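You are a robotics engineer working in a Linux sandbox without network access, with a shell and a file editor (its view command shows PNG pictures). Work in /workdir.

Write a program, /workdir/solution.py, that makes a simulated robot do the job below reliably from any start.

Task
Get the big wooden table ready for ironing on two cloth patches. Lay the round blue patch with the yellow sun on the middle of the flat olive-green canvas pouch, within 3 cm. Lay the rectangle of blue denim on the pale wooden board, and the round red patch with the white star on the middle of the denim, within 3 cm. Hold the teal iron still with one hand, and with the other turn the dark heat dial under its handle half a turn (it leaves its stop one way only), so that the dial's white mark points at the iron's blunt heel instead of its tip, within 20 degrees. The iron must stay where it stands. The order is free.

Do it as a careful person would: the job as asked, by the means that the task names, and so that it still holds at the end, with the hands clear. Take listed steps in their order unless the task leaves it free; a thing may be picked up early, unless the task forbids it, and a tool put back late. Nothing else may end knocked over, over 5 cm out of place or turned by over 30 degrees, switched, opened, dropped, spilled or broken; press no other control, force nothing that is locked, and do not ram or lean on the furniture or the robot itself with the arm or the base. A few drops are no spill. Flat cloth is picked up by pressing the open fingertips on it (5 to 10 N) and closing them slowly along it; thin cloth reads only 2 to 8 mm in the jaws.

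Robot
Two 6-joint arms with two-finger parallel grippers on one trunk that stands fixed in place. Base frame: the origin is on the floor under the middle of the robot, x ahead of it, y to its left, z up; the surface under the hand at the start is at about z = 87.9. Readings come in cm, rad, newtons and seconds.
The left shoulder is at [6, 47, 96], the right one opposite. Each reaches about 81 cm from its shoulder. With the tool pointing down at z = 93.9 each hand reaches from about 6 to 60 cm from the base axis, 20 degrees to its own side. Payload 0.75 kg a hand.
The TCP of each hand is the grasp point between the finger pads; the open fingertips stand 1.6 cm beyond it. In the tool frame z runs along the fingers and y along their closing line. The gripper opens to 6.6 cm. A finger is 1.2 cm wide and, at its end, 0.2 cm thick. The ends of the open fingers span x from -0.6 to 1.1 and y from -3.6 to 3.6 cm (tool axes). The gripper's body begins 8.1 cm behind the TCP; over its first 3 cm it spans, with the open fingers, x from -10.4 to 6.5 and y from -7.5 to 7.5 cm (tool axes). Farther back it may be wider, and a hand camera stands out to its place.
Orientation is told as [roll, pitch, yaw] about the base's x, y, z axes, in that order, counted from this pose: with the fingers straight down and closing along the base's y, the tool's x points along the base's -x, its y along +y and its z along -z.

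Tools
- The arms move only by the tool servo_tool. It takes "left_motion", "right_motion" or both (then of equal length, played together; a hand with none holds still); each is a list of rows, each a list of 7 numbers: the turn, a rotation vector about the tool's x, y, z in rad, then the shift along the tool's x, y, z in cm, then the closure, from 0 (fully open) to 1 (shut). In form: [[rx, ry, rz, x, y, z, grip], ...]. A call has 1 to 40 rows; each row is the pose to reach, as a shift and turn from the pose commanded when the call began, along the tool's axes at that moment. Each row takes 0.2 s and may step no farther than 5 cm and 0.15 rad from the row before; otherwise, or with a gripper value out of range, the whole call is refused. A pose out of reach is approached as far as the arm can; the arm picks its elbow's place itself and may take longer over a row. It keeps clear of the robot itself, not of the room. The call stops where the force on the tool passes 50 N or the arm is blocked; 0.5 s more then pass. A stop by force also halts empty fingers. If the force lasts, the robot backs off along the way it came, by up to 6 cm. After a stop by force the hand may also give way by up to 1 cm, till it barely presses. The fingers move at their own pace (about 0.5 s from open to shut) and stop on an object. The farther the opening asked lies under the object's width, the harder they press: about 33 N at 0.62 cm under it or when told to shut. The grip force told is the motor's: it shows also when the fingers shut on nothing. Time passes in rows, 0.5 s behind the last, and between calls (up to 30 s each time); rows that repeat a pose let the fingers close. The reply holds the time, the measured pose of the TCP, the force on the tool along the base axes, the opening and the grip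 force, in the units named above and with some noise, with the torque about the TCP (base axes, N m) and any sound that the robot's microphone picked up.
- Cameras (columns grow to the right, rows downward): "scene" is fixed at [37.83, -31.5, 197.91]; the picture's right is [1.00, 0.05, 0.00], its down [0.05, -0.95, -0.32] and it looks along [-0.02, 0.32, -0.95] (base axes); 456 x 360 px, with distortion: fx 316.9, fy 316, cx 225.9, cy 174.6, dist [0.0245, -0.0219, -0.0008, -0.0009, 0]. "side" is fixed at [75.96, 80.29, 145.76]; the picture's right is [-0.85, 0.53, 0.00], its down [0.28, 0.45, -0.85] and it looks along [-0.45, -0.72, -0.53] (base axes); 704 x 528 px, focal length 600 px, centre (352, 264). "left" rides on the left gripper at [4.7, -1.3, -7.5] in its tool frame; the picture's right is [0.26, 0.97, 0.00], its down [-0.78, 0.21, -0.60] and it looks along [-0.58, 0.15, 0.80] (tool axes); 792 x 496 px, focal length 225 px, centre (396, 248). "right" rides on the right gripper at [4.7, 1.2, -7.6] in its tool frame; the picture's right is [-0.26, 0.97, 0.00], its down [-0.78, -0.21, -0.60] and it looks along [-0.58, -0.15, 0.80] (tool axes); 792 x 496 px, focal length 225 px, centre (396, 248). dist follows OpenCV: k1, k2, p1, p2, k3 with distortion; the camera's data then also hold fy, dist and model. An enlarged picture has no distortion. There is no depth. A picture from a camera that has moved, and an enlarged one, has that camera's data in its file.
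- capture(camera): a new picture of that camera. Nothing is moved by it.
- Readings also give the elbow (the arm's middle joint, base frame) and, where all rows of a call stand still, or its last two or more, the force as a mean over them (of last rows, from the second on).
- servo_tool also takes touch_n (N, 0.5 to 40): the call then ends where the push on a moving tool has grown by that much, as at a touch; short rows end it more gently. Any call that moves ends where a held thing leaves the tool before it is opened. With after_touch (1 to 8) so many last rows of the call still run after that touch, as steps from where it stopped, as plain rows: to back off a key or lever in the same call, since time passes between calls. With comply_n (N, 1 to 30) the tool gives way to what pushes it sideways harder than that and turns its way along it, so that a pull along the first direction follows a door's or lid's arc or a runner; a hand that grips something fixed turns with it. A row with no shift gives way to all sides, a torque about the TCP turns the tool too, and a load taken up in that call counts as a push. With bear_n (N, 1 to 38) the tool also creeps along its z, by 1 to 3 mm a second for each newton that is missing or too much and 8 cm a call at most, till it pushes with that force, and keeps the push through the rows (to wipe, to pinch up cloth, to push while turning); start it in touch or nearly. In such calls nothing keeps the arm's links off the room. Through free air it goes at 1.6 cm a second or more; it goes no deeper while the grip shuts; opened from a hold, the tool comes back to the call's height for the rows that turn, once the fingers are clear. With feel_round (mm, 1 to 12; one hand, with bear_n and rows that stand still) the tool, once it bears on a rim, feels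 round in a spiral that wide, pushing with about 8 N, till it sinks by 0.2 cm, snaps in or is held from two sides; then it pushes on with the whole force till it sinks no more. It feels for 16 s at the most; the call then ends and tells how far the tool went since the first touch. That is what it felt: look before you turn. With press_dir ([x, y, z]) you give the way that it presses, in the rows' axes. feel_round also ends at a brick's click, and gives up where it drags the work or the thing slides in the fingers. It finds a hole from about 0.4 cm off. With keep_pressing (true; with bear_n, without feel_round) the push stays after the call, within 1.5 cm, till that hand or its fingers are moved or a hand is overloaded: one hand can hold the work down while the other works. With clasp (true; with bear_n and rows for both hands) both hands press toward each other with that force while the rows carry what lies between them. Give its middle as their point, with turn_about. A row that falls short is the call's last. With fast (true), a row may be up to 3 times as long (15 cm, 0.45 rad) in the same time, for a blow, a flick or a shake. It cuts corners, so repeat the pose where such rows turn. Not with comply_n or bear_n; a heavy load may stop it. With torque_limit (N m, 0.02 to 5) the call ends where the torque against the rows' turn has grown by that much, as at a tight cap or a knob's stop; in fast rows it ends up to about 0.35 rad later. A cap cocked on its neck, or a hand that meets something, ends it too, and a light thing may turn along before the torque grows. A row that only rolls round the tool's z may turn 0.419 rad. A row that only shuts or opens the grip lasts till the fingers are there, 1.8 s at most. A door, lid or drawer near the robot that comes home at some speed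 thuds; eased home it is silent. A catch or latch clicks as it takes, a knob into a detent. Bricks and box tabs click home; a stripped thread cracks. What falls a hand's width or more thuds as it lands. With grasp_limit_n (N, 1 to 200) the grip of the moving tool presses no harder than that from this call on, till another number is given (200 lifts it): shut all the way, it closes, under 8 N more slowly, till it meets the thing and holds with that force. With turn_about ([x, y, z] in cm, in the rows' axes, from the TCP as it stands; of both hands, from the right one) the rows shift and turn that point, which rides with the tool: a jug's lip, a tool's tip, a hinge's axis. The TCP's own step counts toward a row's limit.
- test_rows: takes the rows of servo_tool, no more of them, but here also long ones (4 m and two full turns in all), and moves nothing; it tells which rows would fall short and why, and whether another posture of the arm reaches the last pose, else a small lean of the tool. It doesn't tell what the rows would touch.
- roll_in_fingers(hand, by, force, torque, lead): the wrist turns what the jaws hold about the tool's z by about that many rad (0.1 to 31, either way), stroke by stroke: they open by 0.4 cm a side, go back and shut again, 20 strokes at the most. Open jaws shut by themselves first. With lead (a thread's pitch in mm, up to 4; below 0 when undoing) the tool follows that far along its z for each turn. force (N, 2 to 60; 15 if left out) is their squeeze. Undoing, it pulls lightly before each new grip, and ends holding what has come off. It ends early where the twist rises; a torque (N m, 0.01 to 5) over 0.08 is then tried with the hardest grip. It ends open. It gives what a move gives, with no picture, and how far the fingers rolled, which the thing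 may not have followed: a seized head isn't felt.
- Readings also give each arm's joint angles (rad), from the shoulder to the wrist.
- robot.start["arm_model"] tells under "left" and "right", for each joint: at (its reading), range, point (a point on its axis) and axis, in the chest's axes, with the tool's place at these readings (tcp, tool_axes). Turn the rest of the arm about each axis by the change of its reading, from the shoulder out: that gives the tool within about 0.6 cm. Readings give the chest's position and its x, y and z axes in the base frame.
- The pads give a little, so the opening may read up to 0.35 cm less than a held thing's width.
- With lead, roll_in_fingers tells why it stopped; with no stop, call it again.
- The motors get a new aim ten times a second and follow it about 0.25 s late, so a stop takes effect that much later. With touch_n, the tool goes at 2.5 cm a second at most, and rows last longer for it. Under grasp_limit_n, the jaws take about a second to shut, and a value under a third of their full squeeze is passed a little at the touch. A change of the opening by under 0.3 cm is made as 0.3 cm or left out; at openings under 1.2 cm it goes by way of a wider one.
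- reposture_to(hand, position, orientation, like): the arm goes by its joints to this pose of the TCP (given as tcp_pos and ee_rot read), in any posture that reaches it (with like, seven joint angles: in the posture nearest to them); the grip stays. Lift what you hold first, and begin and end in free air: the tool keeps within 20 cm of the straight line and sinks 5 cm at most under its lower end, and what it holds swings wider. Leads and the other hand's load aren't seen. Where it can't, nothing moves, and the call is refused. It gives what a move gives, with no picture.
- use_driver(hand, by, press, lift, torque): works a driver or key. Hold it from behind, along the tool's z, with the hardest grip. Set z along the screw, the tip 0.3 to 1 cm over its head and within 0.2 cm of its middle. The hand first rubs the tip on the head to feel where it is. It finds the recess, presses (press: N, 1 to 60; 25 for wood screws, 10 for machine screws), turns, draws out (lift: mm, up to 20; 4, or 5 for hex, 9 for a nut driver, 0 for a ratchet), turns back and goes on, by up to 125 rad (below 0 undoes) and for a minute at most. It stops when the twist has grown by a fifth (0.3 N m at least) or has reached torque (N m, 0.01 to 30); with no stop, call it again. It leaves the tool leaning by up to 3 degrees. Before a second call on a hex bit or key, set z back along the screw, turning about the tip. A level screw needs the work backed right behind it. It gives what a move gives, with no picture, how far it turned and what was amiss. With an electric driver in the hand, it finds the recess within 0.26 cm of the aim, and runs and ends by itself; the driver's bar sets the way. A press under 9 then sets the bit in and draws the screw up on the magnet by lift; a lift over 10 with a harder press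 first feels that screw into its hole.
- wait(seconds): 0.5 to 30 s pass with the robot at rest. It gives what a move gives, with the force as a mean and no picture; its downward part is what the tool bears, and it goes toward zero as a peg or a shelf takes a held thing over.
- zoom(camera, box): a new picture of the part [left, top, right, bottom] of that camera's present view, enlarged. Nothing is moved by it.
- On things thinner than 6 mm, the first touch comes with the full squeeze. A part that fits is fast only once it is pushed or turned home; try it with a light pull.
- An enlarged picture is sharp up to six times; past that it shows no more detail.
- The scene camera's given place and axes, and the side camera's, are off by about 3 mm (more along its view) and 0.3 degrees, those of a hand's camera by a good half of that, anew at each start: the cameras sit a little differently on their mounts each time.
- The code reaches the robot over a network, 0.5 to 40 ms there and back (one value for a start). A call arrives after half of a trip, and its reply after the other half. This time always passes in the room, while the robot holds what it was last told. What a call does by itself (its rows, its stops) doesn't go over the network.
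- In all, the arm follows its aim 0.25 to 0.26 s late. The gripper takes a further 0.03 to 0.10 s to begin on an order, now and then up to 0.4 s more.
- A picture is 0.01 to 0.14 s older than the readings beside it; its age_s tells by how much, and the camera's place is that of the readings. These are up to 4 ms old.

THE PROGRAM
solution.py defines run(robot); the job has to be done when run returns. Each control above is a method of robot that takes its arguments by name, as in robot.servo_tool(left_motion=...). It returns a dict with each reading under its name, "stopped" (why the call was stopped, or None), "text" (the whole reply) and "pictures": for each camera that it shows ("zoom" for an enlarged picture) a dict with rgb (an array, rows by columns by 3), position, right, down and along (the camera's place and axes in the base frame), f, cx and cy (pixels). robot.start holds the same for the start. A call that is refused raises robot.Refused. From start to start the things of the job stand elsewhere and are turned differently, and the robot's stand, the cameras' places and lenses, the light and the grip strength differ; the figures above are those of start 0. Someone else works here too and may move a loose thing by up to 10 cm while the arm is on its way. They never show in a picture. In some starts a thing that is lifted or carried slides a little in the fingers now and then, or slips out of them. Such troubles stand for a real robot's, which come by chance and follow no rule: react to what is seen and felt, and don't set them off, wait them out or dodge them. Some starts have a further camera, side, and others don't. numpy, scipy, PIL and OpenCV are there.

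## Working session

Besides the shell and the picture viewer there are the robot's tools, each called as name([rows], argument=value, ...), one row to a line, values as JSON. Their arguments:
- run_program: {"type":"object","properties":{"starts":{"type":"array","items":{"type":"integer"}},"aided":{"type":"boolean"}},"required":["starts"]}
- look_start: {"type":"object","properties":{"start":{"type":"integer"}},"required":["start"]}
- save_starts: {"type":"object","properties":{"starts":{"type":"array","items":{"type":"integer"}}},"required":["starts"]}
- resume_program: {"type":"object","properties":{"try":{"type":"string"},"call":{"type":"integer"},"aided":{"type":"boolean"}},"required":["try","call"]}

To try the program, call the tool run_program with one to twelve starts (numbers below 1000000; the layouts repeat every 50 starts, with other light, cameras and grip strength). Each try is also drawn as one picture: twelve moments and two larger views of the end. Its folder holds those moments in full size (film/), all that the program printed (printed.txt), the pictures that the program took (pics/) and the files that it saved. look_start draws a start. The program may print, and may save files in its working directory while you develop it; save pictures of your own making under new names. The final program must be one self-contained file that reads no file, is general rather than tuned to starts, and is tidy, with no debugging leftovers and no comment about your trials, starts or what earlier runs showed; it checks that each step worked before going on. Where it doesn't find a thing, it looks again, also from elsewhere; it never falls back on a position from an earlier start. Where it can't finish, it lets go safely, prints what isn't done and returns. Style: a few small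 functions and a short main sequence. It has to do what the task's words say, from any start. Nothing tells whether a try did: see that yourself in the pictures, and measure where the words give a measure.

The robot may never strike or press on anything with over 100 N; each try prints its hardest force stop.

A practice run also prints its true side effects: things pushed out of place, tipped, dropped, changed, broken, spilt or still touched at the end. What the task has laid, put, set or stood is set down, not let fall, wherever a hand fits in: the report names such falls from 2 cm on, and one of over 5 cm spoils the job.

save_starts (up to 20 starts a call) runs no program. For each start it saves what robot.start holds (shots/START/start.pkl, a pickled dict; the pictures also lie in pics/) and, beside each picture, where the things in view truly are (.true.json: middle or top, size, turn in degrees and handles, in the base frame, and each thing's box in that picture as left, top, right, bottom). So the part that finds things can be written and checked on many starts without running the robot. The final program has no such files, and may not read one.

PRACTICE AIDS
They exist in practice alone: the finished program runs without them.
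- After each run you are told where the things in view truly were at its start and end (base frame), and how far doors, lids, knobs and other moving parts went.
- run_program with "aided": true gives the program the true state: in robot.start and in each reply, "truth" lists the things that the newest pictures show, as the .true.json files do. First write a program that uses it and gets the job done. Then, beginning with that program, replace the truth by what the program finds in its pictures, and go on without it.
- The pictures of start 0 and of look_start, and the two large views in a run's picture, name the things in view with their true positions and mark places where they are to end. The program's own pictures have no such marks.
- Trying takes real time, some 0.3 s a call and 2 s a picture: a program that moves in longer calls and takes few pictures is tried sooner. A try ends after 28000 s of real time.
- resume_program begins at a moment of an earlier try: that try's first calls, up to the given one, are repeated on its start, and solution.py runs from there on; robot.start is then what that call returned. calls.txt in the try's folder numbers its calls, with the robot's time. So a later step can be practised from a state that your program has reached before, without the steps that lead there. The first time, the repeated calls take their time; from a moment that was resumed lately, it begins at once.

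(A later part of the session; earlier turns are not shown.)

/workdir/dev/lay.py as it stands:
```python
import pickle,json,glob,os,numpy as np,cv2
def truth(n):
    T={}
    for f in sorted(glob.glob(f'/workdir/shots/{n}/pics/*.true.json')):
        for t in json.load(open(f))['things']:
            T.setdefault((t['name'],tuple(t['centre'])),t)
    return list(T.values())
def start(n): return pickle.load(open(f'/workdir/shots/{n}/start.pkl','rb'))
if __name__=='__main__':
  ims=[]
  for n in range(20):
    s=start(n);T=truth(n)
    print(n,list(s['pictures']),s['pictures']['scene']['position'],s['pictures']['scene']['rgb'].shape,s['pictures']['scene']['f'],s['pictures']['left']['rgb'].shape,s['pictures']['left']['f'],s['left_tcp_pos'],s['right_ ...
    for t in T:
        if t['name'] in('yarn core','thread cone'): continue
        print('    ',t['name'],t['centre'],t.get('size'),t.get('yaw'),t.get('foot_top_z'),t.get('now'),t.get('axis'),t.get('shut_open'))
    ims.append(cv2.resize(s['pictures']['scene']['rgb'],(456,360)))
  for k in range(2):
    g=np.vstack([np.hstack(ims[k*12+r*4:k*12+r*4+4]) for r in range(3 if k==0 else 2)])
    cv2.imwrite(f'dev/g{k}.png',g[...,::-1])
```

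```bash
cd /workdir; cat src/c_arm.py src/d_work.py
```

```text
# ---------------------------------------------------------------- the arms

UPPER_ARM, UPPER_ARM_LEAN, FOREARM, HAND = 30.587, 0.196, 30.0, 19.97
# The joints' ranges, less the postures with a straight elbow or wrist.
LOWEST = np.array([-3.0, -1.8, 0.5, -3.0, 0.15, -3.0])
HIGHEST = np.array([3.0, 1.2, 2.95, 3.0, 2.15, 3.0])
# How far the six joints' readings and the shoulder's x, y and z in the survey are apt to be off.
DOUBTS = np.array([0.02, 0.02, 0.02, 0.04, 0.04, 0.04, 0.6, 0.6, 0.6])
OPEN, THINNEST = 6.6, 0.08  # what the jaws read when open, and at the least when they hold something
TIPS = np.array([0, 0, 1.6])
CAMERA = np.array([4.7, 0, -7.5])
# Balls (x, y, z, radius) that fill half a finger, counted from its pad, the rest of the hand and the shoulder.
FINGER_BALLS = np.array([(0.4, 0.1, 1.4, 0.2), (0.6, 0.5, 0, 0.5), (1.1, 1.3, -1.7, 0.55), (1.3, 0.9, -2.4, 0.55),
                         (1.6, 2.1, -3.3, 0.55), (2.1, 2.2, -4.8, 0.55), (1.2, 1.8, -6.3, 1.1)])
HAND_BALLS = np.array([*((0, y, -8.7, 2.2) for y in (-6, -3, 0, 3, 6)), (5.3, -1, -8.3, 1.6), (5.3, 1, -8.3, 1.6),
                       (-9.2, -1.2, -12.3, 3.2), (-9.2, 1.2, -12.3, 3.2),
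                       *((0, 0, z, 3.8) for z in (-12, -16, -20))])
SHOULDER_BALLS = np.array([(0, 0, 0, 7.5), (0, 0, -7, 7.5)])


def pointing(heading, dip=np.pi / 2, roll=0.0):
    """Tool axes with the fingers along `heading`, `dip` below level; unrolled, the camera is underneath."""
    return about_z(heading) @ about_y(np.pi / 2 + dip) @ about_z(roll)


def gaps(balls, others):
    """How far each ball is from the nearest of the others."""
    apart = norm(balls[..., :, None, :3] - others[..., None, :, :3], axis=-1)
    return (apart - others[..., None, :, 3]).min(-1) - balls[..., 3]


class Arm:
    """One arm. Its joint angles and poses are the readings, put right by what the hand's camera has seen."""

    def __init__(self, robot, side):
        self.robot, self.side, self.reading = robot, side, robot.start
        self.sign = 1 if side == "left" else -1
        self.shoulder = np.array([6.0, 47.0 * self.sign, 96.0])
        self.offsets, self.last_seen = np.zeros(6), np.eye(4)
        self.leads = np.zeros(6)  # from -1 to 1: where each joint's command stands within its slack
        self.opening = OPEN
        self.loads = ()  # the room taken by what it has last gripped to carry, as corners in the tool's axes

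    def read(self, name):
        return np.array(self.reading[f"{self.side}_{name}"])

    @property
    def joints(self):
        signs = (-self.sign, 1, 1, -self.sign, 1, -self.sign)
        return self.read("joint angles")[[0, 1, 3, 4, 5, 6]] * signs + self.offsets

    @property
    def read_pose(self):
        return frame(Rotation.from_euler("xyz", self.read("ee_rot")).as_matrix() @ pointing(0), self.read("tcp_pos"))

    @property
    def pose(self):
        return self.forward(self.joints)

    @property
    def holds(self):
        return self.opening == 0 and self.read("finger_gap") > THINNEST and self.read("gripper_force") > 2

    def calibrate(self, seen):
        """Change the joints' offsets and the shoulder's place as little as explains where the hand is seen."""
        def change(pose):
            return np.r_[(pose - self.pose)[:3, 3], turn_of(pose @ inv(self.pose))]

        for _ in range(2):
            gains = np.array([change(self.forward(self.joints + step)) / 1e-4 for step in 1e-4 * np.eye(6)])
            gains = np.c_[gains.T, np.eye(6, 3)] * DOUBTS
            update = DOUBTS * (gains.T @ np.linalg.solve(gains @ gains.T + 1e-6 * np.eye(6), change(seen)))
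            self.offsets, self.shoulder = self.offsets + update[:6], self.shoulder + update[6:]
        self.last_seen = seen

    def elbow(self, joints):
        return self.shoulder + UPPER_ARM * about_z(joints[0]) @ about_y(joints[1] + UPPER_ARM_LEAN) @ UP

    def forward(self, joints):
        waist, lift, bend, roll, pitch, spin = joints
        forearm = about_z(waist) @ about_y(lift + bend)
        hand = forearm @ about_z(roll) @ about_y(pitch) @ about_z(spin)
        return frame(hand, self.elbow(joints) + (FOREARM * forearm + HAND * hand) @ UP)

    def inverse(self, pose):
        """The joint angles for a pose; beyond the arm's reach they have a straight elbow."""
        wrist = placed(pose, -HAND * UP) - self.shoulder
        fold = np.arccos(min((wrist @ wrist - UPPER_ARM ** 2 - FOREARM ** 2) / (2 * UPPER_ARM * FOREARM), 1))
        lift = np.arccos(wrist[2] / norm(wrist)) - np.arctan2(np.sin(fold), UPPER_ARM / FOREARM + np.cos(fold))
        rest = (about_z(heading_of(wrist)) @ about_y(lift + fold)).T @ pose[:3, :3]
        return np.array([heading_of(wrist), lift - UPPER_ARM_LEAN, fold + UPPER_ARM_LEAN, heading_of(rest[:, 2]),
                         np.arccos(np.clip(rest[2, 2], -1, 1)), np.arctan2(rest[2, 1], -rest[2, 0])])

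    def balls(self, joints, opening=OPEN):
        """Balls that fill the hand and the forearm; the first eight are the fingers' ends."""
        pose = self.forward(joints)
        fingers = (FINGER_BALLS[:, None] + (0, opening / 2, 0, 0)) * [(x, y, 1, 1) for x in (1, -1) for y in (1, -1)]
        hand = np.r_[fingers.reshape(-1, 4), HAND_BALLS]
        forearm = np.linspace(placed(pose, -HAND * UP), self.elbow(joints), 7)
        return np.r_[np.c_[placed(pose, hand[:, :3]), hand[:, 3]], np.c_[forearm, np.full(7, 3.3)]]

    def blinkers(self):
        """What stands before the hand's camera, as corners of convex bodies: the fingers and what they hold."""
        balls = self.balls(self.joints, self.read("finger_gap"))[:20, None]
        corners = balls[..., :3] + balls[..., 3:] * np.r_[np.eye(3), -np.eye(3)]
        held = [placed(self.pose, load) for load in self.loads if self.holds]
        return [np.vstack(corners[::2]), np.vstack(corners[1::2]), *held]

    def take_up_slack(self, path, pressing):
        """A joint that turns back stands still till its command has crossed the slack: add that to the path."""
        reach = norm((placed(self.pose, -HAND * UP) - self.shoulder)[:2])
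        slack = np.array([2, 2 + 0.36 * reach, 8, 4, 4, 2]) / 1000
        first = self.leads
        for last, joints in zip([self.joints, *path], path):
            self.leads = np.clip(self.leads + (joints - last) / 0.002, -1, 1)
            if pressing:
                self.leads[1] = 1
            yield joints + slack * (self.leads - first)

    def play(self, path, openings=None, **options):
        """Go through a list of joint angles; a call that ends early or elsewhere is a setback."""
        openings = np.broadcast_to(self.opening if openings is None else openings, len(path))
        marks = [(self.forward(self.joints - self.offsets), self.opening)]
        for joints, opening in zip(self.take_up_slack(path, "bear_n" in options), openings):
            last, pose = marks[-1][0], self.forward(joints - self.offsets)
            count = int(way(last, pose) / 2.6) + 1
            marks += [(between(last, pose, (k + 1) / count), opening) for k in range(count)]
        for first in range(0, len(marks) - 1, 40):
            (start, _), *part = marks[first:first + 41]
            steps = [(inv(start) @ pose, opening) for pose, opening in part]
            rows = np.array([[*turn_of(step), *step[:3, 3], 1 - opening / OPEN] for step, opening in steps])
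            self.reading = self.robot.servo_tool(**{f"{self.side}_motion": rows.tolist()}, **options)
            end, self.opening = part[-1]
            if self.reading["stopped"] or way(self.forward(self.joints - self.offsets), end) > 5.5:
                raise Setback(f"the {self.side} arm was stopped: {self.reading['stopped'] or 'it fell short'}")

    def follow(self, poses, openings=None, **options):
        self.play([self.inverse(pose) for pose in poses], openings, **options)

    def glide(self, pose, stride=1.5, point=(0, 0, 0), **options):
        """Take a point of the hand straight to where it is at a pose, by about `stride` a row."""
        shares = eased(int(way(self.pose, pose) / stride) + 2)
        self.follow([between(self.pose, pose, share, point) for share in shares], **options)

    def settle(self, pose):
        """Glide to a pose, and again while the soft joints rest a little off it."""
        for _ in range(3):
            self.glide(pose, stride=1.0)
            if not 0.2 < norm((pose - self.pose)[:3, 3]) < 2:
                break
        if way(self.pose, pose) > 1.3:
            raise Setback(f"the {self.side} hand did not get where it was sent")

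    def lift_off(self, height):
        """Rise by the shoulder alone, so that fingertips that were pressing do not skid."""
        angle = height / norm((self.pose[:3, 3] - self.shoulder)[:2])
        self.play([self.joints - share * angle * np.eye(6)[1] for share in eased(5)])

    def sink_to(self, height):
        """Go down to a height by small steps. At a touch, take back the last one, which eases it without a rise."""
        friction = 9.0
        for _ in range(12):
            before = self.pose[2, 3]
            if before < height + 0.05:
                break
            self.follow([shifted(self.pose, max(height - before, -0.2) * UP)] * 8)
            push = self.read("contact_force")[2]
            if push > friction + 3:
                self.leads = -self.leads
                self.follow([shifted(self.pose, 0.3 * UP)] * 3)
                break
            if self.pose[2, 3] < before - 0.1:
                friction = push

    def bearing(self, force):
        """The options with which a call presses down."""
        return {"bear_n": force, "press_dir": (-self.pose[2, :3]).tolist()}

    def touch_down(self, force):
        self.follow([self.pose] * 10, **self.bearing(force))

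    def set_jaws(self, opening, rows=1, **options):
        self.follow([self.pose] * rows, np.linspace(self.opening, opening, rows + 1)[1:], **options)

    def grip(self, what, force, least, most, *loads):
        """Shut the jaws and check that they have met something of the right width."""
        self.loads = loads
        self.set_jaws(0, grasp_limit_n=force)
        self.check_grip(what, least, most)

    def check_grip(self, what, least, most):
        if not least <= self.read("finger_gap") <= most:
            raise Setback(f"the {what} is not in the jaws, which read {self.read('finger_gap'):.1f} cm")


# ---------------------------------------------------------------- the workplace

NOMINAL_HEIGHT = 88.0  # the table's height in the survey; each hand's camera finds its own height above it


class Workplace:
    """Both arms and what is known of the things on the table."""

    def __init__(self, robot):
        self.robot = robot
        self.arms = [Arm(robot, "left"), Arm(robot, "right")]
        self.things = {"table": find_table(self.capture("scene"), NOMINAL_HEIGHT)}
        self.missing = list(SHAPES)
        self.dial_turn, self.mark_seen = 0.0, False

    def __getitem__(self, name):
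        if name in self.missing:
            raise Setback(f"the {name} is nowhere to be seen")
        return self.things[name]

    def __delitem__(self, name):
        del self.things[name]
        self.missing.append(name)

    def capture(self, camera):
        return View(self.robot.capture(camera=camera)["pictures"][camera])

    def zoom(self, camera, box):
        return View(self.robot.zoom(camera=camera, box=box)["pictures"]["zoom"])

    def survey(self):
        """Take the hands out of the way and find everything anew, if need be with the hands' cameras."""
        for arm in self.arms:
            self.park(arm)
        self.search_scene()
        for arm in self.arms:
            if self.missing:
                self.travel(arm, frame(pointing(0, 1.7), arm.shoulder + (25, -24 * arm.sign, 16)))
                self.search(self.look(arm), lambda box: self.hand_view(arm, box))
                self.park(arm)

    def search_scene(self):
        view = self.capture("scene")
        self.things["table"], self.missing = find_table(view, NOMINAL_HEIGHT), list(SHAPES)
        self.search(view, lambda box: self.zoom("scene", box))

    def search(self, view, enlarge):
        """Look for the missing things, twice over, since one may only show when it is known what lies on it."""
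        for _ in range(2):
            self.missing = [name for name in self.missing if not self.find(name, view, enlarge)]

    def find(self, name, view, enlarge):
        """Note the likeliest place in a view at which an enlarged picture shows the thing, if any."""
        covers = [thing.corners for thing in self.things.values() if name in BASES.get(thing.name, ())]
        for guess in filter(None, (self.things.get(name), *candidates(view.without(covers), name, NOMINAL_HEIGHT))):
            box = view.box_round(placed(guess.pose, slab(*np.ptp(SHAPES[name][0][1], axis=0)[:2] + 8, 0, 8)))
            close_up = box and enlarge(box).without(covers)
            if close_up and is_plain_to_see(close_up, thing := self.fit_at_rest(close_up, guess)):
                self.things[name] = thing
                return True
        return False

    def fit_at_rest(self, view, guess):
        """Fit a thing as it would lie there. At the very rim of another one it may lean on that or not."""
        def fitted(margin):
            thing = fit_close_up(view, self.rested(guess, view, margin))
            return fit_close_up(view, self.rested(thing, view, margin))

        if guess.name not in BASES:
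            return fit_close_up(view, guess)
        return max(map(fitted, (-0.7, 0.3)), key=lambda thing: thing.match + thing.tilt[2, 2])

    def rested(self, thing, view, margin):
        """A copy of a flat thing, tilted and moved along the line of sight to lie as low as it can."""
        at, sight = thing.at, view.pose[:3, 3] - thing.at
        spots = np.vstack(np.linspace(0, Thing(thing.name, (0, 0, 0), thing.yaw).rim, 15))
        bases = [self.things[name] for name in ("pouch", "board", *BASES[thing.name]) if name in self.things]
        for _ in range(4):
            ground = np.full(len(spots), NOMINAL_HEIGHT)
            for base in bases:
                ground = np.maximum(ground, base.top[2] * (base.beyond_rim(at + spots) < margin))
            rise_x, rise_y, height = linprog(UP, -spots - UP, -ground, bounds=(None, None)).x
            at = at + sight * (height - at[2]) / sight[2]
        return Thing(thing.name, at, thing.yaw, Rotation.from_rotvec((rise_y, -rise_x, 0)).as_matrix())

    def hand_view(self, arm, box=None):
        view = self.capture(arm.side) if box is None else self.zoom(arm.side, box)
        view.pose = arm.pose @ inv(arm.read_pose) @ view.pose
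        return view.without(arm.blinkers())

    def look(self, arm, *targets, at_edge=False):
        """Put the hand's pose and the targets' places right by the hand's camera; other things are landmarks.

        For work at the table's edge, that is put right as well.
        """
        view = self.hand_view(arm)
        mount = inv(view.pose) @ arm.pose
        things = [*targets, *(thing for thing in self.things.values() if thing not in targets)]
        plays = [1 if thing in targets else 0.3 for thing in things]
        for pose, doubt in ((arm.pose, min(0.3 + way(arm.last_seen, arm.pose) / 50, 1)), (arm.read_pose, 1)):
            view.pose = pose @ inv(mount)
            view.pose, found = fit_hand_view(view, things, plays, (0.8 * doubt, 0.035 * doubt))
            if all(thing.match > (0.52 if thing.name == "iron" else 0.4) and thing.seen > 0.08
                   for thing in found[:len(targets)]):
                break
        else:
            raise Moved(f"the {things[0].name} is not where it was")
        for thing, fitted in zip(things, found):
            if thing in targets or (at_edge and thing.name == "table" and fitted.match > 0.4):
                thing.at, thing.yaw = fitted.at, fitted.yaw
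        arm.calibrate(view.pose @ mount)
        return view

    def clearance(self, balls):
        """How far each ball is from the table and the things on it."""
        return np.min([thing.distance(balls[..., :3]) for thing in self.things.values()], axis=0) - balls[..., 3]

    def ease(self, arm, *poses, opening=OPEN):
        """A score for how freely an arm can go through these poses; below 0 it cannot."""
        path = np.array([arm.inverse(pose) for pose in poses])
        leeway = np.minimum(path - LOWEST, HIGHEST - path).min()
        if leeway < 0 or abs(np.diff(path, axis=0)).max() > 2.5:
            return -np.inf
        balls = np.array([arm.balls(joints, opening)[8:] for joints in path])
        room = min(self.clearance(balls).min(), gaps(balls, SHOULDER_BALLS + np.r_[arm.shoulder, 0]).min())
        return min(room, 3) + 10 * min(leeway, 0.3) if room > 0.3 else -np.inf

    def travel(self, arm, pose, room=3.0):
        """Go to a pose by the joints, with the shoulder raised just enough to keep clear of everything."""
        start, end = arm.joints, arm.inverse(pose)
        other = next(other.balls(other.joints) for other in self.arms if other is not arm)

        def route(lift):
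            shares = eased(int(max(abs(end - start).sum() / 0.09, 45 * lift)) + 3)[:, None]
            across = np.clip((shares - lift / 3) / (1 - 2 * lift / 3), 0, 1)
            raised = np.minimum(3 * np.minimum(shares, 1 - shares), lift)
            return start + across * (end - start) - raised * np.eye(6)[1]

        def freedom(path):
            balls = np.array([arm.balls(joints) for joints in path])
            free = np.minimum(self.clearance(balls), gaps(balls, other)).min(1)
            return min(free.min(), room, 0.9 * free[0], 0.9 * free[-1])

        lift = max(np.arange(0, 0.8, 0.06), key=lambda lift: freedom(route(lift)) - lift)
        arm.play(route(lift))

    def approach(self, arm, thing, pose, offsets):
        """Come up to a pose that goes with a thing, by way of offsets from it, and look at each but the last."""
        relative = inv(thing.pose) @ pose
        self.travel(arm, shifted(pose, offsets[0]))
        for offset in offsets[1:]:
            self.look(arm, thing)
            arm.settle(shifted(thing.pose @ relative, offset))

    def withdraw(self, arm):
        """Let go what a hand holds, draw it back along its fingers and open it."""
        if arm.holds:
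            arm.set_jaws(OPEN)
        if self.clearance(arm.balls(arm.joints)).min() < 4:
            arm.glide(shifted(arm.pose, -7 * arm.pose[:3, 2]), stride=0.8)
        arm.set_jaws(OPEN)

    def park(self, arm):
        pose = frame(pointing(0.8 * arm.sign, 1.47), arm.shoulder + (16, 17 * arm.sign, 20))
        if norm((pose - arm.pose)[:3, 3]) > 4:
            self.travel(arm, pose)

    def arm_for(self, *things):
        return min(self.arms, key=lambda arm: max(norm(thing.at - arm.shoulder) for thing in things))


def best(options, score, what):
    scores = [score(option) for option in options]
    if max(scores, default=-np.inf) == -np.inf:
        raise Setback(f"there is no room or reach to {what}")
    return options[np.argmax(scores)]
```

```bash
cd /workdir; cat src/e_slide.py src/f_lay.py
```

```text
# ---------------------------------------------------------------- sliding a flat thing

HEADINGS = np.radians(np.arange(-180, 180, 15))
LEANS = (0, 0.15, -0.15, 0.3, -0.3, -0.45)
INSET = 1.5  # how far inside the table's edge a thing's middle stays while its end overhangs
EDGE_SPAN = 44  # how far to either side the edge is used; beyond that the table may end


def from_the_top(spot, headings=HEADINGS):
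    """Upright and leaning poses with the fingertips at a spot."""
    return [frame(pointing(heading, np.pi / 2 - lean), spot, TIPS) for heading in headings for lean in LEANS]


def upright_ease(work, arm, pose, *shifts):
    """A score for how freely and how upright a hand comes down to a pose, and to these shifts from it."""
    poses = [shifted(pose, by + height * UP) for by in (0, *shifts) for height in (0, 7)]
    return work.ease(arm, *poses) - 12 * abs(pose[2, 0]) - 0.3 * abs(arm.inverse(pose)[5])


def behind_rim(thing, goal):
    """Two places for the fingertips from which they push a flat thing straight toward a goal."""
    back = heading_of(thing.at - goal)
    rim = [thing.extents(heading)[0] * toward(heading) for heading in (back - 0.5, back + 0.5)]
    return thing.at + 1.5 * toward(back) + rim


def set_fingertips(work, arm, thing, goal, by_rim):
    """Bring the fingertips down behind a flat thing's rim, or else on its middle."""
    def score(pose):
        camera_beyond_edge = max(work["table"].beyond_rim(placed(pose, CAMERA) + goal - thing.at), -2.5)
        finger_room = min(work.clearance(arm.balls(arm.inverse(shifted(pose, UP)), opening)[:12]).min(), 0.6)
        return upright_ease(work, arm, pose, goal - thing.at) - camera_beyond_edge + 8 * finger_room

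    if by_rim:
        left, right = behind_rim(thing, goal)
        headings = heading_of(left - right) + np.radians([-90, 90])
        opening, poses = min(norm(left - right), OPEN), from_the_top((left + right) / 2, headings)
    else:
        opening, poses = 1.5, from_the_top(thing.top + 0.5 * toward(work["table"].yaw))
    arm.set_jaws(opening)
    work.approach(arm, thing, best(poses, score, f"slide the {thing.name}"), (7 * UP, 2.5 * UP, 0.5 * UP))


def slide(work, arm, thing, goal, by_rim):
    """Draw a flat thing toward a goal, bit by bit, for as long as it follows the fingertips; tell whether it has."""
    def rest():
        return placed(work["table"].pose, goal_on_table) - thing.at

    force = 1 if thing.at[2] > NOMINAL_HEIGHT + 1 else 2 if by_rim else 4  # more would drag along what it lies on
    forward, goal_on_table = toward(heading_of(goal - thing.at)), placed(inv(work["table"].pose), goal)
    set_fingertips(work, arm, thing, goal, by_rim)
    arm.touch_down(force)
    work.look(arm, thing, at_edge=True)
    first_place, first_pose, lag = thing.at, arm.pose, 0
    for longest in (2.5, 2.5, *[6] * 10):
        before, step = arm.pose, rest() * min(0.9, longest / norm(rest()))
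        arm.glide(shifted(before, step), stride=0.8, **arm.bearing(force))
        gone = (arm.pose - before)[:3, 3] * (1, 1, 0)
        thing.at, lag = thing.at + gone, lag + step - gone
        work.look(arm, thing, at_edge=True)
        follows = norm((thing.at - first_place)[:2] - (arm.pose - first_pose)[:2, 3]) < (3 if by_rim else 1.1)
        if rest() @ forward < 0.3 or not follows:
            break
    if by_rim or not follows:  # the soft joints would spring forward as the fingers come free
        arm.glide(shifted(arm.pose, -lag - 0.4 * forward), stride=0.8, **arm.bearing(force))
    arm.lift_off(6)
    work.look(arm, thing, at_edge=True)
    return follows


def next_stop(work, arm, thing, by_rim):
    """Where a thing goes first on its way, round the others, to a place on the table's edge where it can be taken."""
    def room(points, enough):
        return min(enough, *(other.beyond_rim(points).min() for other in others))

    def score(option):
        ease, *stops = option
        track = np.vstack([np.linspace(start, end, 9)[1:] for start, end in zip((thing.at, *stops), stops)])
        length = norm(np.diff((thing.at, *stops), axis=0), axis=1).sum()
        free, behind = room(track[:, None] + rim, 0.5), room(behind_rim(thing, stops[0]), 1.6)
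        return ease + 5 * free + 5 * by_rim * behind - 0.15 * length - len(stops) if free > least_room else -np.inf

    table = work["table"]
    others = [other for other in work.things.values() if other not in (thing, table)]
    rim, least_room = thing.rim - thing.at, room(thing.rim, 0) - 0.5
    nearest, side = thing.at + (INSET + table.beyond_rim(thing.at)) * toward(table.yaw), toward(table.yaw + np.pi / 2)
    goals, options = nearest + np.outer(range(-30, 32, 2), side), []
    for goal in goals[abs(goals[:, 1]) < EDGE_SPAN]:
        ease, _ = best_scoop(work, arm, Thing(thing.name, goal, thing.yaw))
        options += [(ease, goal)] + [(ease, thing.at + aside * side, goal) for aside in range(-22, 24, 4)]
    return best(options, score, f"slide the {thing.name} to the edge")[1]


def slide_over_edge(work, arm, thing):
    """Slide a thing by its top, or by its rim where the fingers slip on that; tell the heading that gets under it."""
    by_rim = False
    for _ in range(6):
        ease, heading = best_scoop(work, arm, thing)
        if ease > -np.inf and work["table"].beyond_rim(thing.at) > -INSET - 0.45:
            return heading
        place = thing.at
        if not slide(work, arm, thing, next_stop(work, arm, thing, by_rim), by_rim) and norm(thing.at - place) < 2:
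            by_rim = not by_rim
    raise Setback(f"the {thing.name} does not slide to the table's edge")


def nudge(work, thing, by):
    """Hold the fingertips just clear of the base behind a thing's rim, and open them to push it along."""
    def behind(askew, side, lean):
        heading = heading_of(by) + askew
        contact = max(raised, key=lambda point: np.cos(heading_of(thing.at - point) - heading))
        spot = np.r_[contact[:2], level + 0.1 + 0.6 * abs(lean)] + (push - OPEN / 2 - 0.2) * toward(heading)
        return frame(pointing(heading + side * np.pi / 2, np.pi / 2 - lean), spot, TIPS)

    def score(option):
        return upright_ease(work, arm, behind(*option)) - 15 * option[0] ** 2

    arm = work.arm_for(thing)
    push, level = min(norm(by[:2]), 2.4), max(thing.at[2], NOMINAL_HEIGHT + BASE_HEIGHT)
    raised = thing.rim[thing.rim[:, 2] > min(level, thing.rim[:, 2].max()) - 0.3]
    options = list(itertools.product(np.linspace(-0.75, 0.75, 7), (1, -1), LEANS))
    pose = behind(*best(options, score, f"nudge the {thing.name}"))
    arm.set_jaws(OPEN - 2 * push - 1.4)
    work.approach(arm, thing, pose, (7 * UP, 2 * UP, 0.7 * UP))
    arm.sink_to(pose[2, 3])
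    arm.set_jaws(OPEN, rows=10)
    arm.lift_off(6)


# ---------------------------------------------------------------- lifting and laying a flat thing

FACE_GRIP = (THINNEST, 0.8)
SCOOP_DIP, TWIST = 0.6, 1.35


def lower_tip(arm):
    return TIPS - (0, arm.sign * OPEN / 2, 0)


def scoop(arm, heading, tip, dip=SCOOP_DIP, twist=0.0):
    """The pose with one open finger above the other and the lower one's tip at `tip`."""
    return frame(pointing(heading, dip, arm.sign * (np.pi / 2 - twist)), tip, lower_tip(arm))


def bite(arm, thing, pose):
    """How far the lower finger reaches under a thing."""
    heading = heading_of(pose[:3, 2])
    return thing.extents(heading)[0] - (thing.at - placed(pose, lower_tip(arm))) @ toward(heading)


def scoop_way(arm, thing, table, heading):
    """The poses that lead the lower finger down beside the table's edge and in under a thing's overhang."""
    rim, _ = thing.extents(heading)
    back = max(rim - 2.1, (0.7 - table.beyond_rim(thing.at)) / np.cos(heading - table.yaw))
    stations = ((rim + 5, 3.5), (rim + 3, -3.2), (back, -3.2))
    return [scoop(arm, heading, thing.at - off * toward(heading) + height * UP) for off, height in stations]


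def best_scoop(work, arm, thing):
    """The score and the heading of the best way to get under a thing at the table's edge."""
    def score(heading):
        *way_in, under = scoop_way(arm, thing, work["table"], heading)
        if bite(arm, thing, under) < 0.9:
            return -np.inf
        rim, corner = thing.extents(heading)
        return work.ease(arm, *way_in, under, shifted(under, 10 * UP)) + 3 * bite(arm, thing, under) + rim - corner

    return max((score(heading), heading) for heading in work["table"].yaw + np.linspace(-0.8, 0.8, 17))


def hanging_height(length):
    """How high the open jaws' lower tip is when, shut, they hold so long a flat thing with its far end down."""
    return length * np.sin(SCOOP_DIP) - OPEN / 2 * np.cos(SCOOP_DIP) + 0.3


def settle_at_edge(arm, pose):
    """Go to a pose beside the table, or a little short of it if the finger meets the table; tell which."""
    arm.glide(pose, stride=1.0)
    if norm(arm.read("contact_force")) > 21:
        back = -0.6 * toward(heading_of(pose[:3, 2]))
        arm.glide(shifted(arm.pose, back))
        pose = shifted(pose, back)
    if way(arm.pose, pose) > 0.2:
        arm.settle(pose)
    return pose


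def take_by_faces(work, arm, thing, heading):
    """Raise the overhanging end on the lower finger and shut the jaws on its faces; tell how the thing is held."""
    place = thing.at
    arm.set_jaws(OPEN)
    work.travel(arm, scoop_way(arm, thing, work["table"], heading)[0])
    for station in (1, 2):
        work.look(arm, thing, at_edge=True)
        if norm(thing.at - place) > 1.5:
            raise Moved(f"the {thing.name} has been moved at the table's edge")
        under = settle_at_edge(arm, scoop_way(arm, thing, work["table"], heading)[station])
    rim, corner = thing.extents(heading)
    ahead = rim - bite(arm, thing, under) / np.cos(SCOOP_DIP)
    settle_at_edge(arm, shifted(under, (3.2 + hanging_height(ahead + corner)) * UP))
    arm.set_jaws(1.3, rows=8)
    face = ring(corner + 0.4, 0, y=TIPS[2] + ahead)[:, [0, 2, 1]]
    arm.grip(thing.name, 200, *FACE_GRIP, np.r_[face, face - face[:, 2:] * (0, 0.2 * arm.sign, 0)])
    del work[thing.name]
    arm.glide(shifted(arm.pose, 5 * UP))
    return ahead, rim, hanging_height(ahead + corner)


def put_by_faces(work, arm, name, ahead, rim, height):
    """Rest the far end on the base, let the near end down on the lower finger, and twist that out from under it."""
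    def stations(heading, dip):
        tips = ((ahead + 0.6, height + 3), (ahead + 0.6, max(height, 1)), (rim - 1.1, 1), (rim, 1.1, dip, TWIST))
        return [scoop(arm, heading, base.top - back * toward(heading) + up * UP, *steep) for back, up, *steep in tips]

    def score(poses):
        carry = [between(arm.pose, poses[0], share) for share in eased(8)]
        twist = [between(*poses[-2:], share, lower_tip(arm)) for share in eased(3)]
        ease = work.ease(arm, *carry, *poses[1:-1], *twist, shifted(poses[-1], 5 * UP))
        return ease - 0.03 * way(arm.pose, poses[0]) - 20 * poses[-1][2, 2]

    base = work[BASES[name][-1]]
    options = [stations(heading, dip) for heading in HEADINGS for dip in (0.9, 1.05, 1.2)]
    above, resting, low, steep = (inv(base.pose) @ pose for pose in best(options, score, f"lay the {name}"))
    arm.glide(base.pose @ above)
    work.look(arm, base)
    arm.settle(base.pose @ resting)
    arm.check_grip(name, *FACE_GRIP)
    arm.set_jaws(OPEN, rows=12)
    arm.settle(base.pose @ low)
    arm.glide(base.pose @ steep, stride=0.6, point=lower_tip(arm))
    arm.glide(shifted(arm.pose, -5 * arm.pose[:3, 2]), stride=0.6)


def put_aside(work, arm):
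    """Lay what a hand carries right under it, but well inside the table's edge."""
    table, tip = work["table"], lower_tip(arm)
    arm.glide(shifted(arm.pose, max(table.beyond_rim(placed(arm.pose, tip)) + 5, 0) * toward(table.yaw)))
    arm.glide(shifted(arm.pose, (0.8 - work.clearance(arm.balls(arm.joints)).min()) * UP), stride=0.8)
    arm.set_jaws(OPEN, rows=12)
    steep = scoop(arm, heading_of(arm.pose[:3, 2]), placed(arm.pose, tip), 1.2, TWIST)
    if work.ease(arm, *(between(arm.pose, steep, share, tip) for share in eased(4))) > 0:
        arm.glide(steep, stride=0.6, point=tip)


def carry_over(work, name):
    """Slide a thing part way over the table's edge, take it there and lay it on its base, wherever that is by then."""
    thing = work[name]
    arm = work.arm_for(thing, work[BASES[name][-1]])
    hold = take_by_faces(work, arm, thing, slide_over_edge(work, arm, thing))
    lifted = arm.pose
    for _ in range(3):
        try:
            return put_by_faces(work, arm, name, *hold)
        except Moved:
            arm.glide(lifted)
            work.search_scene()
    raise Setback(f"the {BASES[name][-1]} is not to be found")
```

```bash
cd /workdir; cat src/g_dial.py src/h_main.py; cat dev/m6.py dev/dbg.py dev/aid.py; cat dev/t23.py dev/rp.py
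```

```text
# ---------------------------------------------------------------- the dial

DIAL_JAWS = 5.3
DIAL_GRIP, HANDLE_GRIP = (3.3, 4.5), (1.8, 4.6)
FINGER_CORNER = np.array([-0.6, 0, TIPS[2]])


def at_dial(iron, heading, dip, height=0.0):
    """The pose that reaches under the handle to the dial's foot; the heading counts from the iron's heel."""
    spot = (DIAL_X, 0, DIAL_FOOT + height) - 0.25 * toward(heading)
    return iron.pose @ frame(pointing(heading, dip, np.pi), spot, FINGER_CORNER)


def way_to_dial(pose):
    back = -toward(heading_of(pose[:3, 2]))
    return [10 * back + 9 * UP, 7 * back + 3 * UP, 3.5 * back + 1.2 * UP, 0.5 * UP]


def way_to_handle(pose):
    return [-10 * pose[:3, 2] + 4 * UP, -7 * pose[:3, 2] + UP, -4.5 * pose[:3, 2], 0 * UP]


def sweeps(work, arm):
    """The dips and ranges of headings in which a hand can swing round the dial, with score and room taken."""
    for dip, side in itertools.product((0.34, 0.4, 0.47, 0.56), (90, -90)):
        headings = np.radians(side + np.arange(-25, 26, 2.5))
        poses = [at_dial(work["iron"], heading, dip) for heading in headings]
        eases = [work.ease(arm, *(shifted(pose, by) for by in way_to_dial(pose)), opening=5) for pose in poses]
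        for first, last in itertools.combinations(range(len(poses)), 2):
            if 6 <= last - first <= 13 and (ease := min(eases[first:last + 1])) > 0:
                balls = [arm.balls(arm.inverse(poses[k]), DIAL_JAWS) for k in (first, (first + last) // 2, last)]
                yield ease + 0.5 * (last - first), (dip, headings[first], headings[last]), np.vstack(balls)


def holds(work, arm):
    """The poses in which a hand can grip the handle, with score and room taken."""
    knots = placed(work["iron"].pose, HANDLE[:, [2, 0, 1]] * (1, 0, 1))
    spots = ((0, 0.75), (1, 0.3), (2, 0.55), (2, 0.9), (3, 0.5), (4, 0.1))
    for (k, share), heading, dip, side in itertools.product(spots, HEADINGS, np.arange(0.1, 1.6, 0.15), (1, -1)):
        along = knots[k + 1] - knots[k]
        z = pointing(heading, dip)[:, 2]
        y = side * np.cross(z, along) / norm(along)
        if norm(y) > 0.6:
            pose = frame(np.c_[np.cross(y, z) / norm(y), y / norm(y), z], knots[k] + share * along, (0, 0, 0.4))
            if (ease := work.ease(arm, *(shifted(pose, by) for by in way_to_handle(pose)))) > 0:
                yield ease + pose[2, 0] + 2 * norm(y), pose, arm.balls(arm.inverse(pose), HANDLE_GRIP[1])


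def plan_dial(work):
    """Which arm holds the iron, and where, and how the other one swings round the dial."""
    plans = []
    for turner, holder in (work.arms, work.arms[::-1]):
        for (swing, sweep, swept), (grasp, hold, balls) in itertools.product(sweeps(work, turner), holds(work, holder)):
            apart = gaps(balls, swept).min()
            if apart > 1:
                plans.append((1.5 * swing + grasp + 2 * min(apart, 3), holder, hold, turner, sweep))
    return best(plans, lambda plan: plan[0], "hold the iron and turn its dial")[1:]


def read_dial(work, arm):
    """Find the iron in the hand's camera and note the dial's turn, if its mark shows."""
    iron = work["iron"]
    box = work.look(arm, iron).box_round(placed(iron.pose, ring(3.5, DIAL_TOP, DIAL_X)))
    turn = mark_turn(work.hand_view(arm, box), iron, work.dial_turn)
    if turn is not None:
        work.dial_turn, work.mark_seen = turn, True


def swing(arm, iron, turn, shift=0.0):
    """Take the hand round the dial's axis, and along a shift."""
    def turned(share):
        axis = placed(iron.pose, (DIAL_X, 0, 0))
        return frame(about_z(share * turn), axis + share * shift, axis) @ arm.pose

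    arm.follow([turned(share) for share in eased(int(abs(arm.inverse(turned(1)) - arm.joints).max() / 0.06) + 3)])


def stroke(work, arm, start, turn, dip, creep):
    """Pinch the dial at one heading, turn it clockwise while working against the iron's creep, and let it go."""
    arm.settle(at_dial(work["iron"], start, dip, 0.3))
    arm.touch_down(2)
    arm.grip("dial", 20, *DIAL_GRIP)
    work.dial_turn, work.mark_seen = work.dial_turn + turn, False
    swing(arm, work["iron"], -turn, np.clip(-creep, -0.25, 0.25))
    arm.set_jaws(DIAL_JAWS)
    arm.settle(at_dial(work["iron"], start - turn, dip, 0.5))


def turn_dial(work):
    iron = work["iron"]
    holder, hold, turner, (dip, low, high) = plan_dial(work)
    work.approach(holder, iron, hold, way_to_handle(hold))
    holder.grip("iron's handle", 20, *HANDLE_GRIP)
    heading = middle = (low + high) / 2
    way_in = way_to_dial(at_dial(iron, middle, dip))
    turner.set_jaws(DIAL_JAWS)
    work.approach(turner, iron, at_dial(iron, middle, dip), way_in)
    place = iron.at
    for _ in range(24):
        read_dial(work, turner)
        rest = np.pi - work.dial_turn
        if abs(rest) < np.radians(7):
            break
        turn = np.clip(rest, low - high, high - low)
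        swing(turner, iron, middle + turn / 2 - heading)
        read_dial(work, turner)
        stroke(work, turner, middle + turn / 2, turn, dip, iron.at - place)
        heading = middle - turn / 2
    swing(turner, iron, middle - heading)
    turner.glide(shifted(turner.pose, way_in[1]), stride=0.8)
    read_dial(work, turner)
    work.withdraw(holder)


# ---------------------------------------------------------------- the job

STEPS = ["dial", "blue patch", "denim", "red patch"]
MOST_TRIES = 7


def off_centre(work, name):
    """How far a thing lies from the middle of what it belongs on."""
    base = BASES[name][-1]
    return np.inf if {name, base} & set(work.missing) else norm((work[name].at - work[base].at)[:2])


def is_done(work, step):
    if step == "dial":
        return work.mark_seen and abs(work.dial_turn - np.pi) < np.radians(12)
    return off_centre(work, step) < 2.4


def lay(work, name):
    """Bring a thing to the middle of its base, in the way that suits it and where it lies."""
    thing, *bases = (work[part] for part in (name, *BASES[name]))
    if bases[0].beyond_rim(bases[-1].at) > -2:
        raise Setback(f"the {bases[-1].name} is not on the {bases[0].name}")
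    if thing.tilt[2, 2] < np.cos(0.11):
        nudge(work, thing, 3 * toward(heading_of(thing.tilt[:, 2])))  # off what it leans on
    elif bases[-1].beyond_rim(thing.at) < 2 and thing.at[2] > NOMINAL_HEIGHT + 1:
        nudge(work, thing, bases[-1].at - thing.at)
    else:
        carry_over(work, name)


def let_go(work):
    """Free both hands, the empty or else the lower one first."""
    for arm in sorted(work.arms, key=lambda arm: (arm.holds, arm.pose[2, 3])):
        if arm.holds and arm.loads:
            put_aside(work, arm)
        work.withdraw(arm)


def run(robot):
    work = Workplace(robot)
    tries = dict.fromkeys(STEPS, 0)
    for _ in range(MOST_TRIES * (len(STEPS) + 1)):
        try:
            let_go(work)
            work.survey()
            steps = [step for step in STEPS if tries[step] < MOST_TRIES and not is_done(work, step)]
            if not steps:
                break
            tries[steps[0]] += 1
            if steps[0] == "dial":
                turn_dial(work)
            else:
                lay(work, steps[0])
        except (Setback, robot.Refused) as setback:
            print(f"Setback: {setback}.")
    undone = [step for step in STEPS if not is_done(work, step)]
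    print(f"Not done: {', '.join(undone)}." if undone else "The table is ready for ironing.")
_mt=mark_turn
def mark_turn(view,iron,expected):
    t=_mt(view,iron,expected); NP[0]+=1; log('   MARK',NP[0],None if t is None else round(np.degrees(t)),'exp',round(np.degrees(expected)),'true',TR.get('iron heat dial',{}).get('now'))
    cv2.imwrite(f'mark{NP[0]:03d}.jpg',draw(view,[iron])); return t
_init=Setback.__init__
def _si(s,*a): log('SETBACK',*a); _init(s,*a)
Setback.__init__=_si
_survey=Workplace.survey; PUT=[]
def _wrap(f):
    def g(work,arm,name,*a):
        f(work,arm,name,*a); PUT.append((name,heading_of(arm.pose[:3,2] if a else -arm.pose[:3,0]),np.round(a,1),round(np.arcsin(-arm.pose[2,2]),2)))
    return g
put_by_faces=_wrap(put_by_faces)
def survey(w):
    _survey(w); s=''
    while PUT and TR:
        n,h,a,d=PUT.pop(); s=f'PUT {n[:3]} '+str((about_z(-h)@(np.array(TR[TRUE[n]]['centre'])-TR[TRUE[BASES[n][-1]]]['centre']))[:2].round(1))+f' {a} {d}'
    log('SURVEY',*[f'{off_centre(w,n):.1f}' for n in BASES],round(np.degrees(w.dial_turn)),'' if w.mark_seen else '?',*w.missing,s)
Workplace.survey=survey
_run=run
def run(robot):
    _run(Spy(robot))

# ======== debugging wrapper (development only)
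import functools, sys, os
LOG=open('log.txt','w'); TR={}; NP=[0]; CALL=[0]
def log(*a): print(*a,file=LOG,flush=True)
def tstr(k):
    t=TR.get(TRUE.get(k,k))
    return '-' if not t else f"{t['centre']} yaw {t.get('yaw')} tilt {t.get('tilt')} {t.get('now','')}"
class Spy:
    def __init__(s,r): s.r=r; s.start=r.start; s.Refused=r.Refused; s.n=0
    def __getattr__(s,name):
        def call(**kw):
            s.n+=1; CALL[0]=s.n; o=getattr(s.r,name)(**kw); TR.update({t['name']:t for t in o.get('truth') or []})
            if name=='servo_tool':
                f=sys._getframe(1); st=[]
                while f and f.f_code.co_name not in('run','main'): st.append(f.f_code.co_name); f=f.f_back
                for h in('left','right'):
                    if h+'_motion' in kw: log(s.n,o['time_s'],h[0],'<'.join([x for x in st if x not in('play','follow','g','<lambda>')][:3]),len(kw[h+'_motion']),np.round(kw[h+'_motion'][-1][3:],1),o[h+'_tcp_pos'],'F',o[h+'_contact_force'],'gap',o[h+'_finger_gap'],o[h+'_gripper_force'],o['stopped'] or '',*[f'{k}={v}' for k,v in o.items() if not k.startswith(('left','right','chest','time','text','stopped','truth','pictures'))])
                for h in('left','right'):
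                    if h+'_motion' in kw and set(st)&PEEK: peek(s,np.array(o[h+'_tcp_pos']),name=f'peek{s.n:03d}')
            return o
        return call
_fit=Workplace.fit_at_rest
def fit_at_rest(w,view,thing):
    r=_fit(w,view,thing); things=[r]
    if 1:
        NP[0]+=1; t=things[0]; log('  fit',NP[0],f'| {t.name} m{t.match:.2f} s{t.seen:.2f} at {t.at} {np.degrees(t.yaw):.0f} true {tstr(t.name)}')
        if t.match<.8: cv2.imwrite(f'fit{NP[0]:03d}.jpg',draw(view,things))
    return r
Workplace.fit_at_rest=fit_at_rest
_fhv=fit_hand_view
def fit_hand_view(view,things,plays,cp):
    p,T=_fhv(view,things,plays,cp); NP[0]+=1; t=T[0]
    log('  look',NP[0],(p-view.pose)[:3,3].round(1),np.degrees(turn_of(p@inv(view.pose))).round(1),f'{t.name} m{t.match:.2f} s{t.seen:.2f} at {t.at[:2].round(1)} {np.degrees(t.yaw):.0f} d{norm(t.at-things[0].at):.1f} true {tstr(t.name)}',*[f'|{u.name[:3]} {u.match:.1f} {u.seen:.1f}' for u in T[1:] if u.seen>.1])
    v=copy.copy(view); v.pose=p; cv2.imwrite(f'fit{NP[0]:03d}.jpg',draw(v,T))
    import pickle; pickle.dump((CALL[0],view.pose,[(u.name,u.at,u.yaw) for u in things],plays,p,TR),open(f'look{NP[0]:03d}.pkl','wb'))
    return p,T
PEEK=set(); WATCH=[]
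def peek(robot,at,r=9,cam='side',name='peek'):
    if cam not in robot.start['pictures']: cam='scene'
    box=View(robot.start['pictures'][cam]).box_round(at+slab(1.4*r,1.4*r,-r/3,r/2))
    if box:
        cv2.imwrite(name+'.jpg',robot.zoom(camera=cam,box=box)['pictures']['zoom']['rgb'][...,::-1])
        log('     true',*[tstr(k) for k in WATCH])
_play=Arm.play
def play(self,path,openings=None,**o):
    _play(self,path,openings,**o)
    if len(path)>1 and abs(path[0]-path[-1]).max()>1e-6: log('        err',(self.pose-self.forward(path[-1]))[:3,3].round(1),((self.joints-path[-1])*1000).astype(int))
Arm.play=play
np.set_printoptions(precision=2,suppress=True,linewidth=200)
TRUE={'blue patch':'iron-on patch','red patch':'sew-on patch','denim':'stiffened denim cuff','board':'sanded sign board','pouch':'stiff canvas pouch','iron':'iron'}
def true_things(truth):
    T={t['name']:t for t in truth}
    return {k:Thing(k,[*T[v]['centre'][:2],T[v]['foot_top_z'][0]],np.radians(T[v]['yaw']+(90 if k=='denim' else 0))) for k,v in TRUE.items() if v in T}
def draw(view,things,z=1):
    im=cv2.resize(np.clip(np.exp(view.channels[...,:3])-25,0,255).astype(np.uint8)[...,::-1],None,fx=z,fy=z)
    h=cv2.resize(view.hidden,im.shape[1::-1])>.5; im[h]=im[h]*.6+(0,40,0)
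    for t in things:
        for u in view.project(t.outline(view)[0]):
            if abs(u).max()<5000: cv2.circle(im,tuple(int(round((v+.5)*z-.5)) for v in u),1,(255,0,255),-1)
        P,N,O,W=edges(view,copy.copy(t),max(4,view.focal[0]/view.depth(t.at)*.55*(view.focal[0]>400)))
        for u in (view.project(P)+N*O[:,None])[W>0]: cv2.circle(im,tuple(int(round((v+.5)*z-.5)) for v in u),1,(255,255,0),-1)
    return im
def load(f):
    import json
    p=json.load(open(f[:-4]+'.json')); p['rgb']=cv2.imread(f)[...,::-1]; return p
from rp import *
run,K=sys.argv[1:3]
for f,(k,(c,p0,T,pl,p,TR)) in seq(run):
    if k!=K: continue
    side=f.split('_')[-1][:-4]
    class R: start=None
    a=A(R,side); v=View(load(f)); a.raw=v.pose@inv(mount(side)); a.q=Arm(R,side).inverse(a.raw); a.reading={side+'_finger_gap':gap(run,side,c)}
    v=v.without(a.blinkers()); T=[(Table if t[0]=='table' else Thing)(*t) for t in T]; print('raw vs p0',way(v.pose,p0))
    rng=np.random.default_rng(0); O=[]
    for i in range(60):
        cam,*C=map(copy.copy,(v,*T)); n=rng.normal(size=6)*1.5; sk=rng.choice([0,2,4])
        s=fit(cam,C,(60,45,30,20,12,7,4,4)[sk:],pl,(0.8,0.035),n); O.append((s,sk,C[0].match,(cam.pose-v.pose)[:3,3].round(1),np.degrees(turn_of(cam.pose@inv(v.pose))).round(1),(C[0].at-T[0].at).round(1),n.round(1),cam,C))
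    O.sort(key=lambda o:-o[0])
    for o in O[:3]+O[5:40:5]: print(round(o[0]),o[1],round(o[2],2),*o[3:7])
    print([(sk,sum(o[2]>.55 for o in O if o[1]==sk),sum(o[1]==sk for o in O)) for sk in(0,2,4)])
    cv2.imwrite('/tmp/a.jpg',draw(v,T)); cv2.imwrite('/tmp/b.jpg',draw(*O[0][-2:]))
# replay the hand looks of aided runs: rp.py RUN...
from lib import *
import lib
from multiprocessing import Pool
def mount(side):
    st=start(0)
    class R: start=st
    return inv(Arm(R,side).read_pose)@View(st['pictures'][side]).pose
def seq(run):
    fs=sorted([f for f in glob.glob(f'/workdir/runs/{run}/pics/*_[lr]*.png') if '/000_' not in f],key=lambda f:int(os.path.basename(f).split('_')[0])); L={}
    for f in sorted(glob.glob(f'/workdir/runs/{run}/look*.pkl')): d=pickle.load(open(f,'rb')); L.setdefault(d[0],(f[-7:-4],d))
    return zip(fs,L.values())
import re
def gap(run,side,c):
    g=6.6
    for l in open(f'/workdir/runs/{run}/log.txt'):
        m=re.match(r'(\d+) \S+ ([lr]) .* gap (\S+)',l)
        if m and int(m[1])<=c and m[2]==side[0]: g=float(m[3])
    return g
class A(Arm):
    joints=property(lambda s:s.q+s.offsets); read_pose=property(lambda s:s.raw)
def one(run):
    class R: start=None
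    w=Workplace.__new__(Workplace); w.arms=[A(R,'left'),A(R,'right')]; w.missing=[]; out=[]; off=None
    for f,(k,(c,p0,T,pl,p,TR)) in seq(run):
        side=f.split('_')[-1][:-4]; a=w.arms[side=='right']; v=View(load(f)); a.raw=v.pose@inv(mount(side)); a.q=Arm(R,side).inverse(a.raw)
        a.reading={side+'_finger_gap':gap(run,side,c)}
        true=true_things(TR.values()); T=[(Table if t[0]=='table' else Thing)(*t) for t in T]
        if off is None:
            X=np.array([[*true[t.name].at[:2],1] for t in T if t.name in true]); off=np.linalg.lstsq(X,np.array([t.at[:2] for t in T if t.name in true]),rcond=None)[0]
        for t in T:
            if t.name in true:
                t.at[:2]=np.r_[true[t.name].at[:2],1]@off
                if 'patch' not in t.name: t.yaw=true[t.name].yaw
        w.things={t.name:t for t in T}; w.capture=lambda cam:v; t=T[0]; at,yaw=t.at.copy(),t.yaw; before=inv(t.pose)@a.pose
        try: v=w.look(a,*T[:int(sum(x==1 for x in pl))]); ok=1
        except Moved: ok=0
        u=copy.copy(t); edges(v,u,4); d=inv(before)@inv(frame(about_z(t.yaw if 'patch' not in t.name else yaw),t.at))@a.pose
        out.append((run,k,side[0],t.name,ok,u.match,norm(t.at-at),np.degrees(abs(t.yaw-yaw))*('patch' not in t.name),norm(d[:3,3]),np.degrees(norm(turn_of(d))),abs(a.offsets).max()))
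        if not ok or u.match<.65 or out[-1][6]>.8: cv2.imwrite(f'/tmp/rp_{run}_{k}.jpg',draw(v,T))
    return out
if __name__=='__main__':
    os.system('rm -f /tmp/rp_*'); t0=time.time(); O=sum(Pool(2).map(one,sys.argv[1:],1),[]); E=np.array([o[4:] for o in O])
    print(len(O),'looks',round(2*(time.time()-t0)/len(O),2),'s; failed',int((E[:,0]==0).sum()))
    for i,n in enumerate('match shift yaw tcp turn offs'.split()): print(n,np.percentile(E[:,i+1],[0,2,10,50,90,98,100]).round(2))
    for o in [o for o in O if not o[4] or o[5]<.65 or o[6]>.8][:int(os.environ.get('N',20))]: print(*[round(x,2) if isinstance(x,float) else x for x in o])
```

```bash
cd /workdir; grep -c "not where" runs/05[5-9]_*/log.txt runs/060_*/log.txt | grep -v ":0"; cat dev/lib.py; grep -B3 "not where" runs/060_start61/log.txt | cut -c1-220 | head -20
```

```text
runs/055_start7/log.txt:1
runs/059_start121/log.txt:1
runs/059_start2/log.txt:1
runs/059_start50/log.txt:1
runs/059_start62/log.txt:1
runs/060_start61/log.txt:7
runs/060_start74/log.txt:1
runs/060_start77/log.txt:1
import sys,glob,pickle,json,time,os; sys.path.insert(0,'/workdir/dev')
from lay import truth,start; from sheet import sheet
for f in sorted(glob.glob('/workdir/src/[a-z]_*.py')): exec(compile(open(f).read(),f,'exec'))
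exec(open('/workdir/dev/aid.py').read())
        err [ 0.4  0.  -1.1] [ -2  19 -14  32  -9  -2]
  look 10 [ 0.1  0.5 -0.6] [ 1.2 -0.2  1. ] iron m0.22 s0.84 at [45.2  5.8] 350 d0.8 true [45.8, 6.9, 96.5] yaw -10.0 tilt 0  |boa 0.0 0.3
  look 11 [ 0.1  0.5 -0.6] [ 1.1 -0.2  1. ] iron m0.21 s0.84 at [45.2  5.8] 350 d0.8 true [45.8, 6.9, 96.5] yaw -10.0 tilt 0  |boa 0.0 0.3
SETBACK the iron is not where it was
--
        err [ 0.3 -0.3 -0.8] [ -7  16 -12  19 -15  -6]
  look 21 [0.1 0.  0.1] [3.2 0.6 0.7] iron m0.28 s0.84 at [45.2  6.6] 352 d0.3 true [45.7, 7.0, 96.5] yaw -11.0 tilt 0  |tab 0.7 0.1 |boa 0.1 0.4 |den 0.0 0.4
  look 22 [ 0.   0.1 -0.1] [2.7 0.3 0.5] iron m0.23 s0.84 at [45.1  6.6] 352 d0.4 true [45.7, 7.0, 96.5] yaw -11.0 tilt 0  |tab 0.7 0.1 |boa 0.1 0.4 |den 0.0 0.3
SETBACK the iron is not where it was
--
        err [ 0.3 -0.2 -0.8] [ -6  13  -5  16 -17   0]
  look 32 [0.  0.2 0.3] [ 2.6 -0.9  0.4] iron m0.24 s0.82 at [45.   6.7] 351 d0.5 true [45.6, 7.2, 96.5] yaw -12.0 tilt 0  |tab 0.7 0.1 |boa 0.1 0.4 |den 0.0 0.5
  look 33 [-0.1  0.2 -0.5] [ 2.3 -0.9  0.2] iron m0.23 s0.81 at [45.   6.9] 351 d0.4 true [45.6, 7.2, 96.5] yaw -12.0 tilt 0  |tab 0.8 0.1 |boa 0.1 0.4 |den 0.0 0.3
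SETBACK the iron is not where it was
--
        err [ 0.1 -0.3 -0.8] [ -9  10  -4  18 -11  -1]
  look 43 [ 0.1  0.5 -0.1] [ 2.3 -0.2  0.8] iron m0.22 s0.84 at [44.9  6.7] 347 d0.6 true [45.6, 7.3, 96.5] yaw -12.0 tilt 0  |tab 0.7 0.1 |boa 0.1 0.4 |den 0.0 0.3
  look 44 [ 0.1  0.4 -0.2] [2.1 0.1 1. ] iron m0.23 s0.84 at [45.   6.5] 348 d0.7 true [45.6, 7.3, 96.5] yaw -12.0 tilt 0  |tab 0.7 0.1 |boa 0.1 0.4 |den 0.0 0.3
SETBACK the iron is not where it was
--
```

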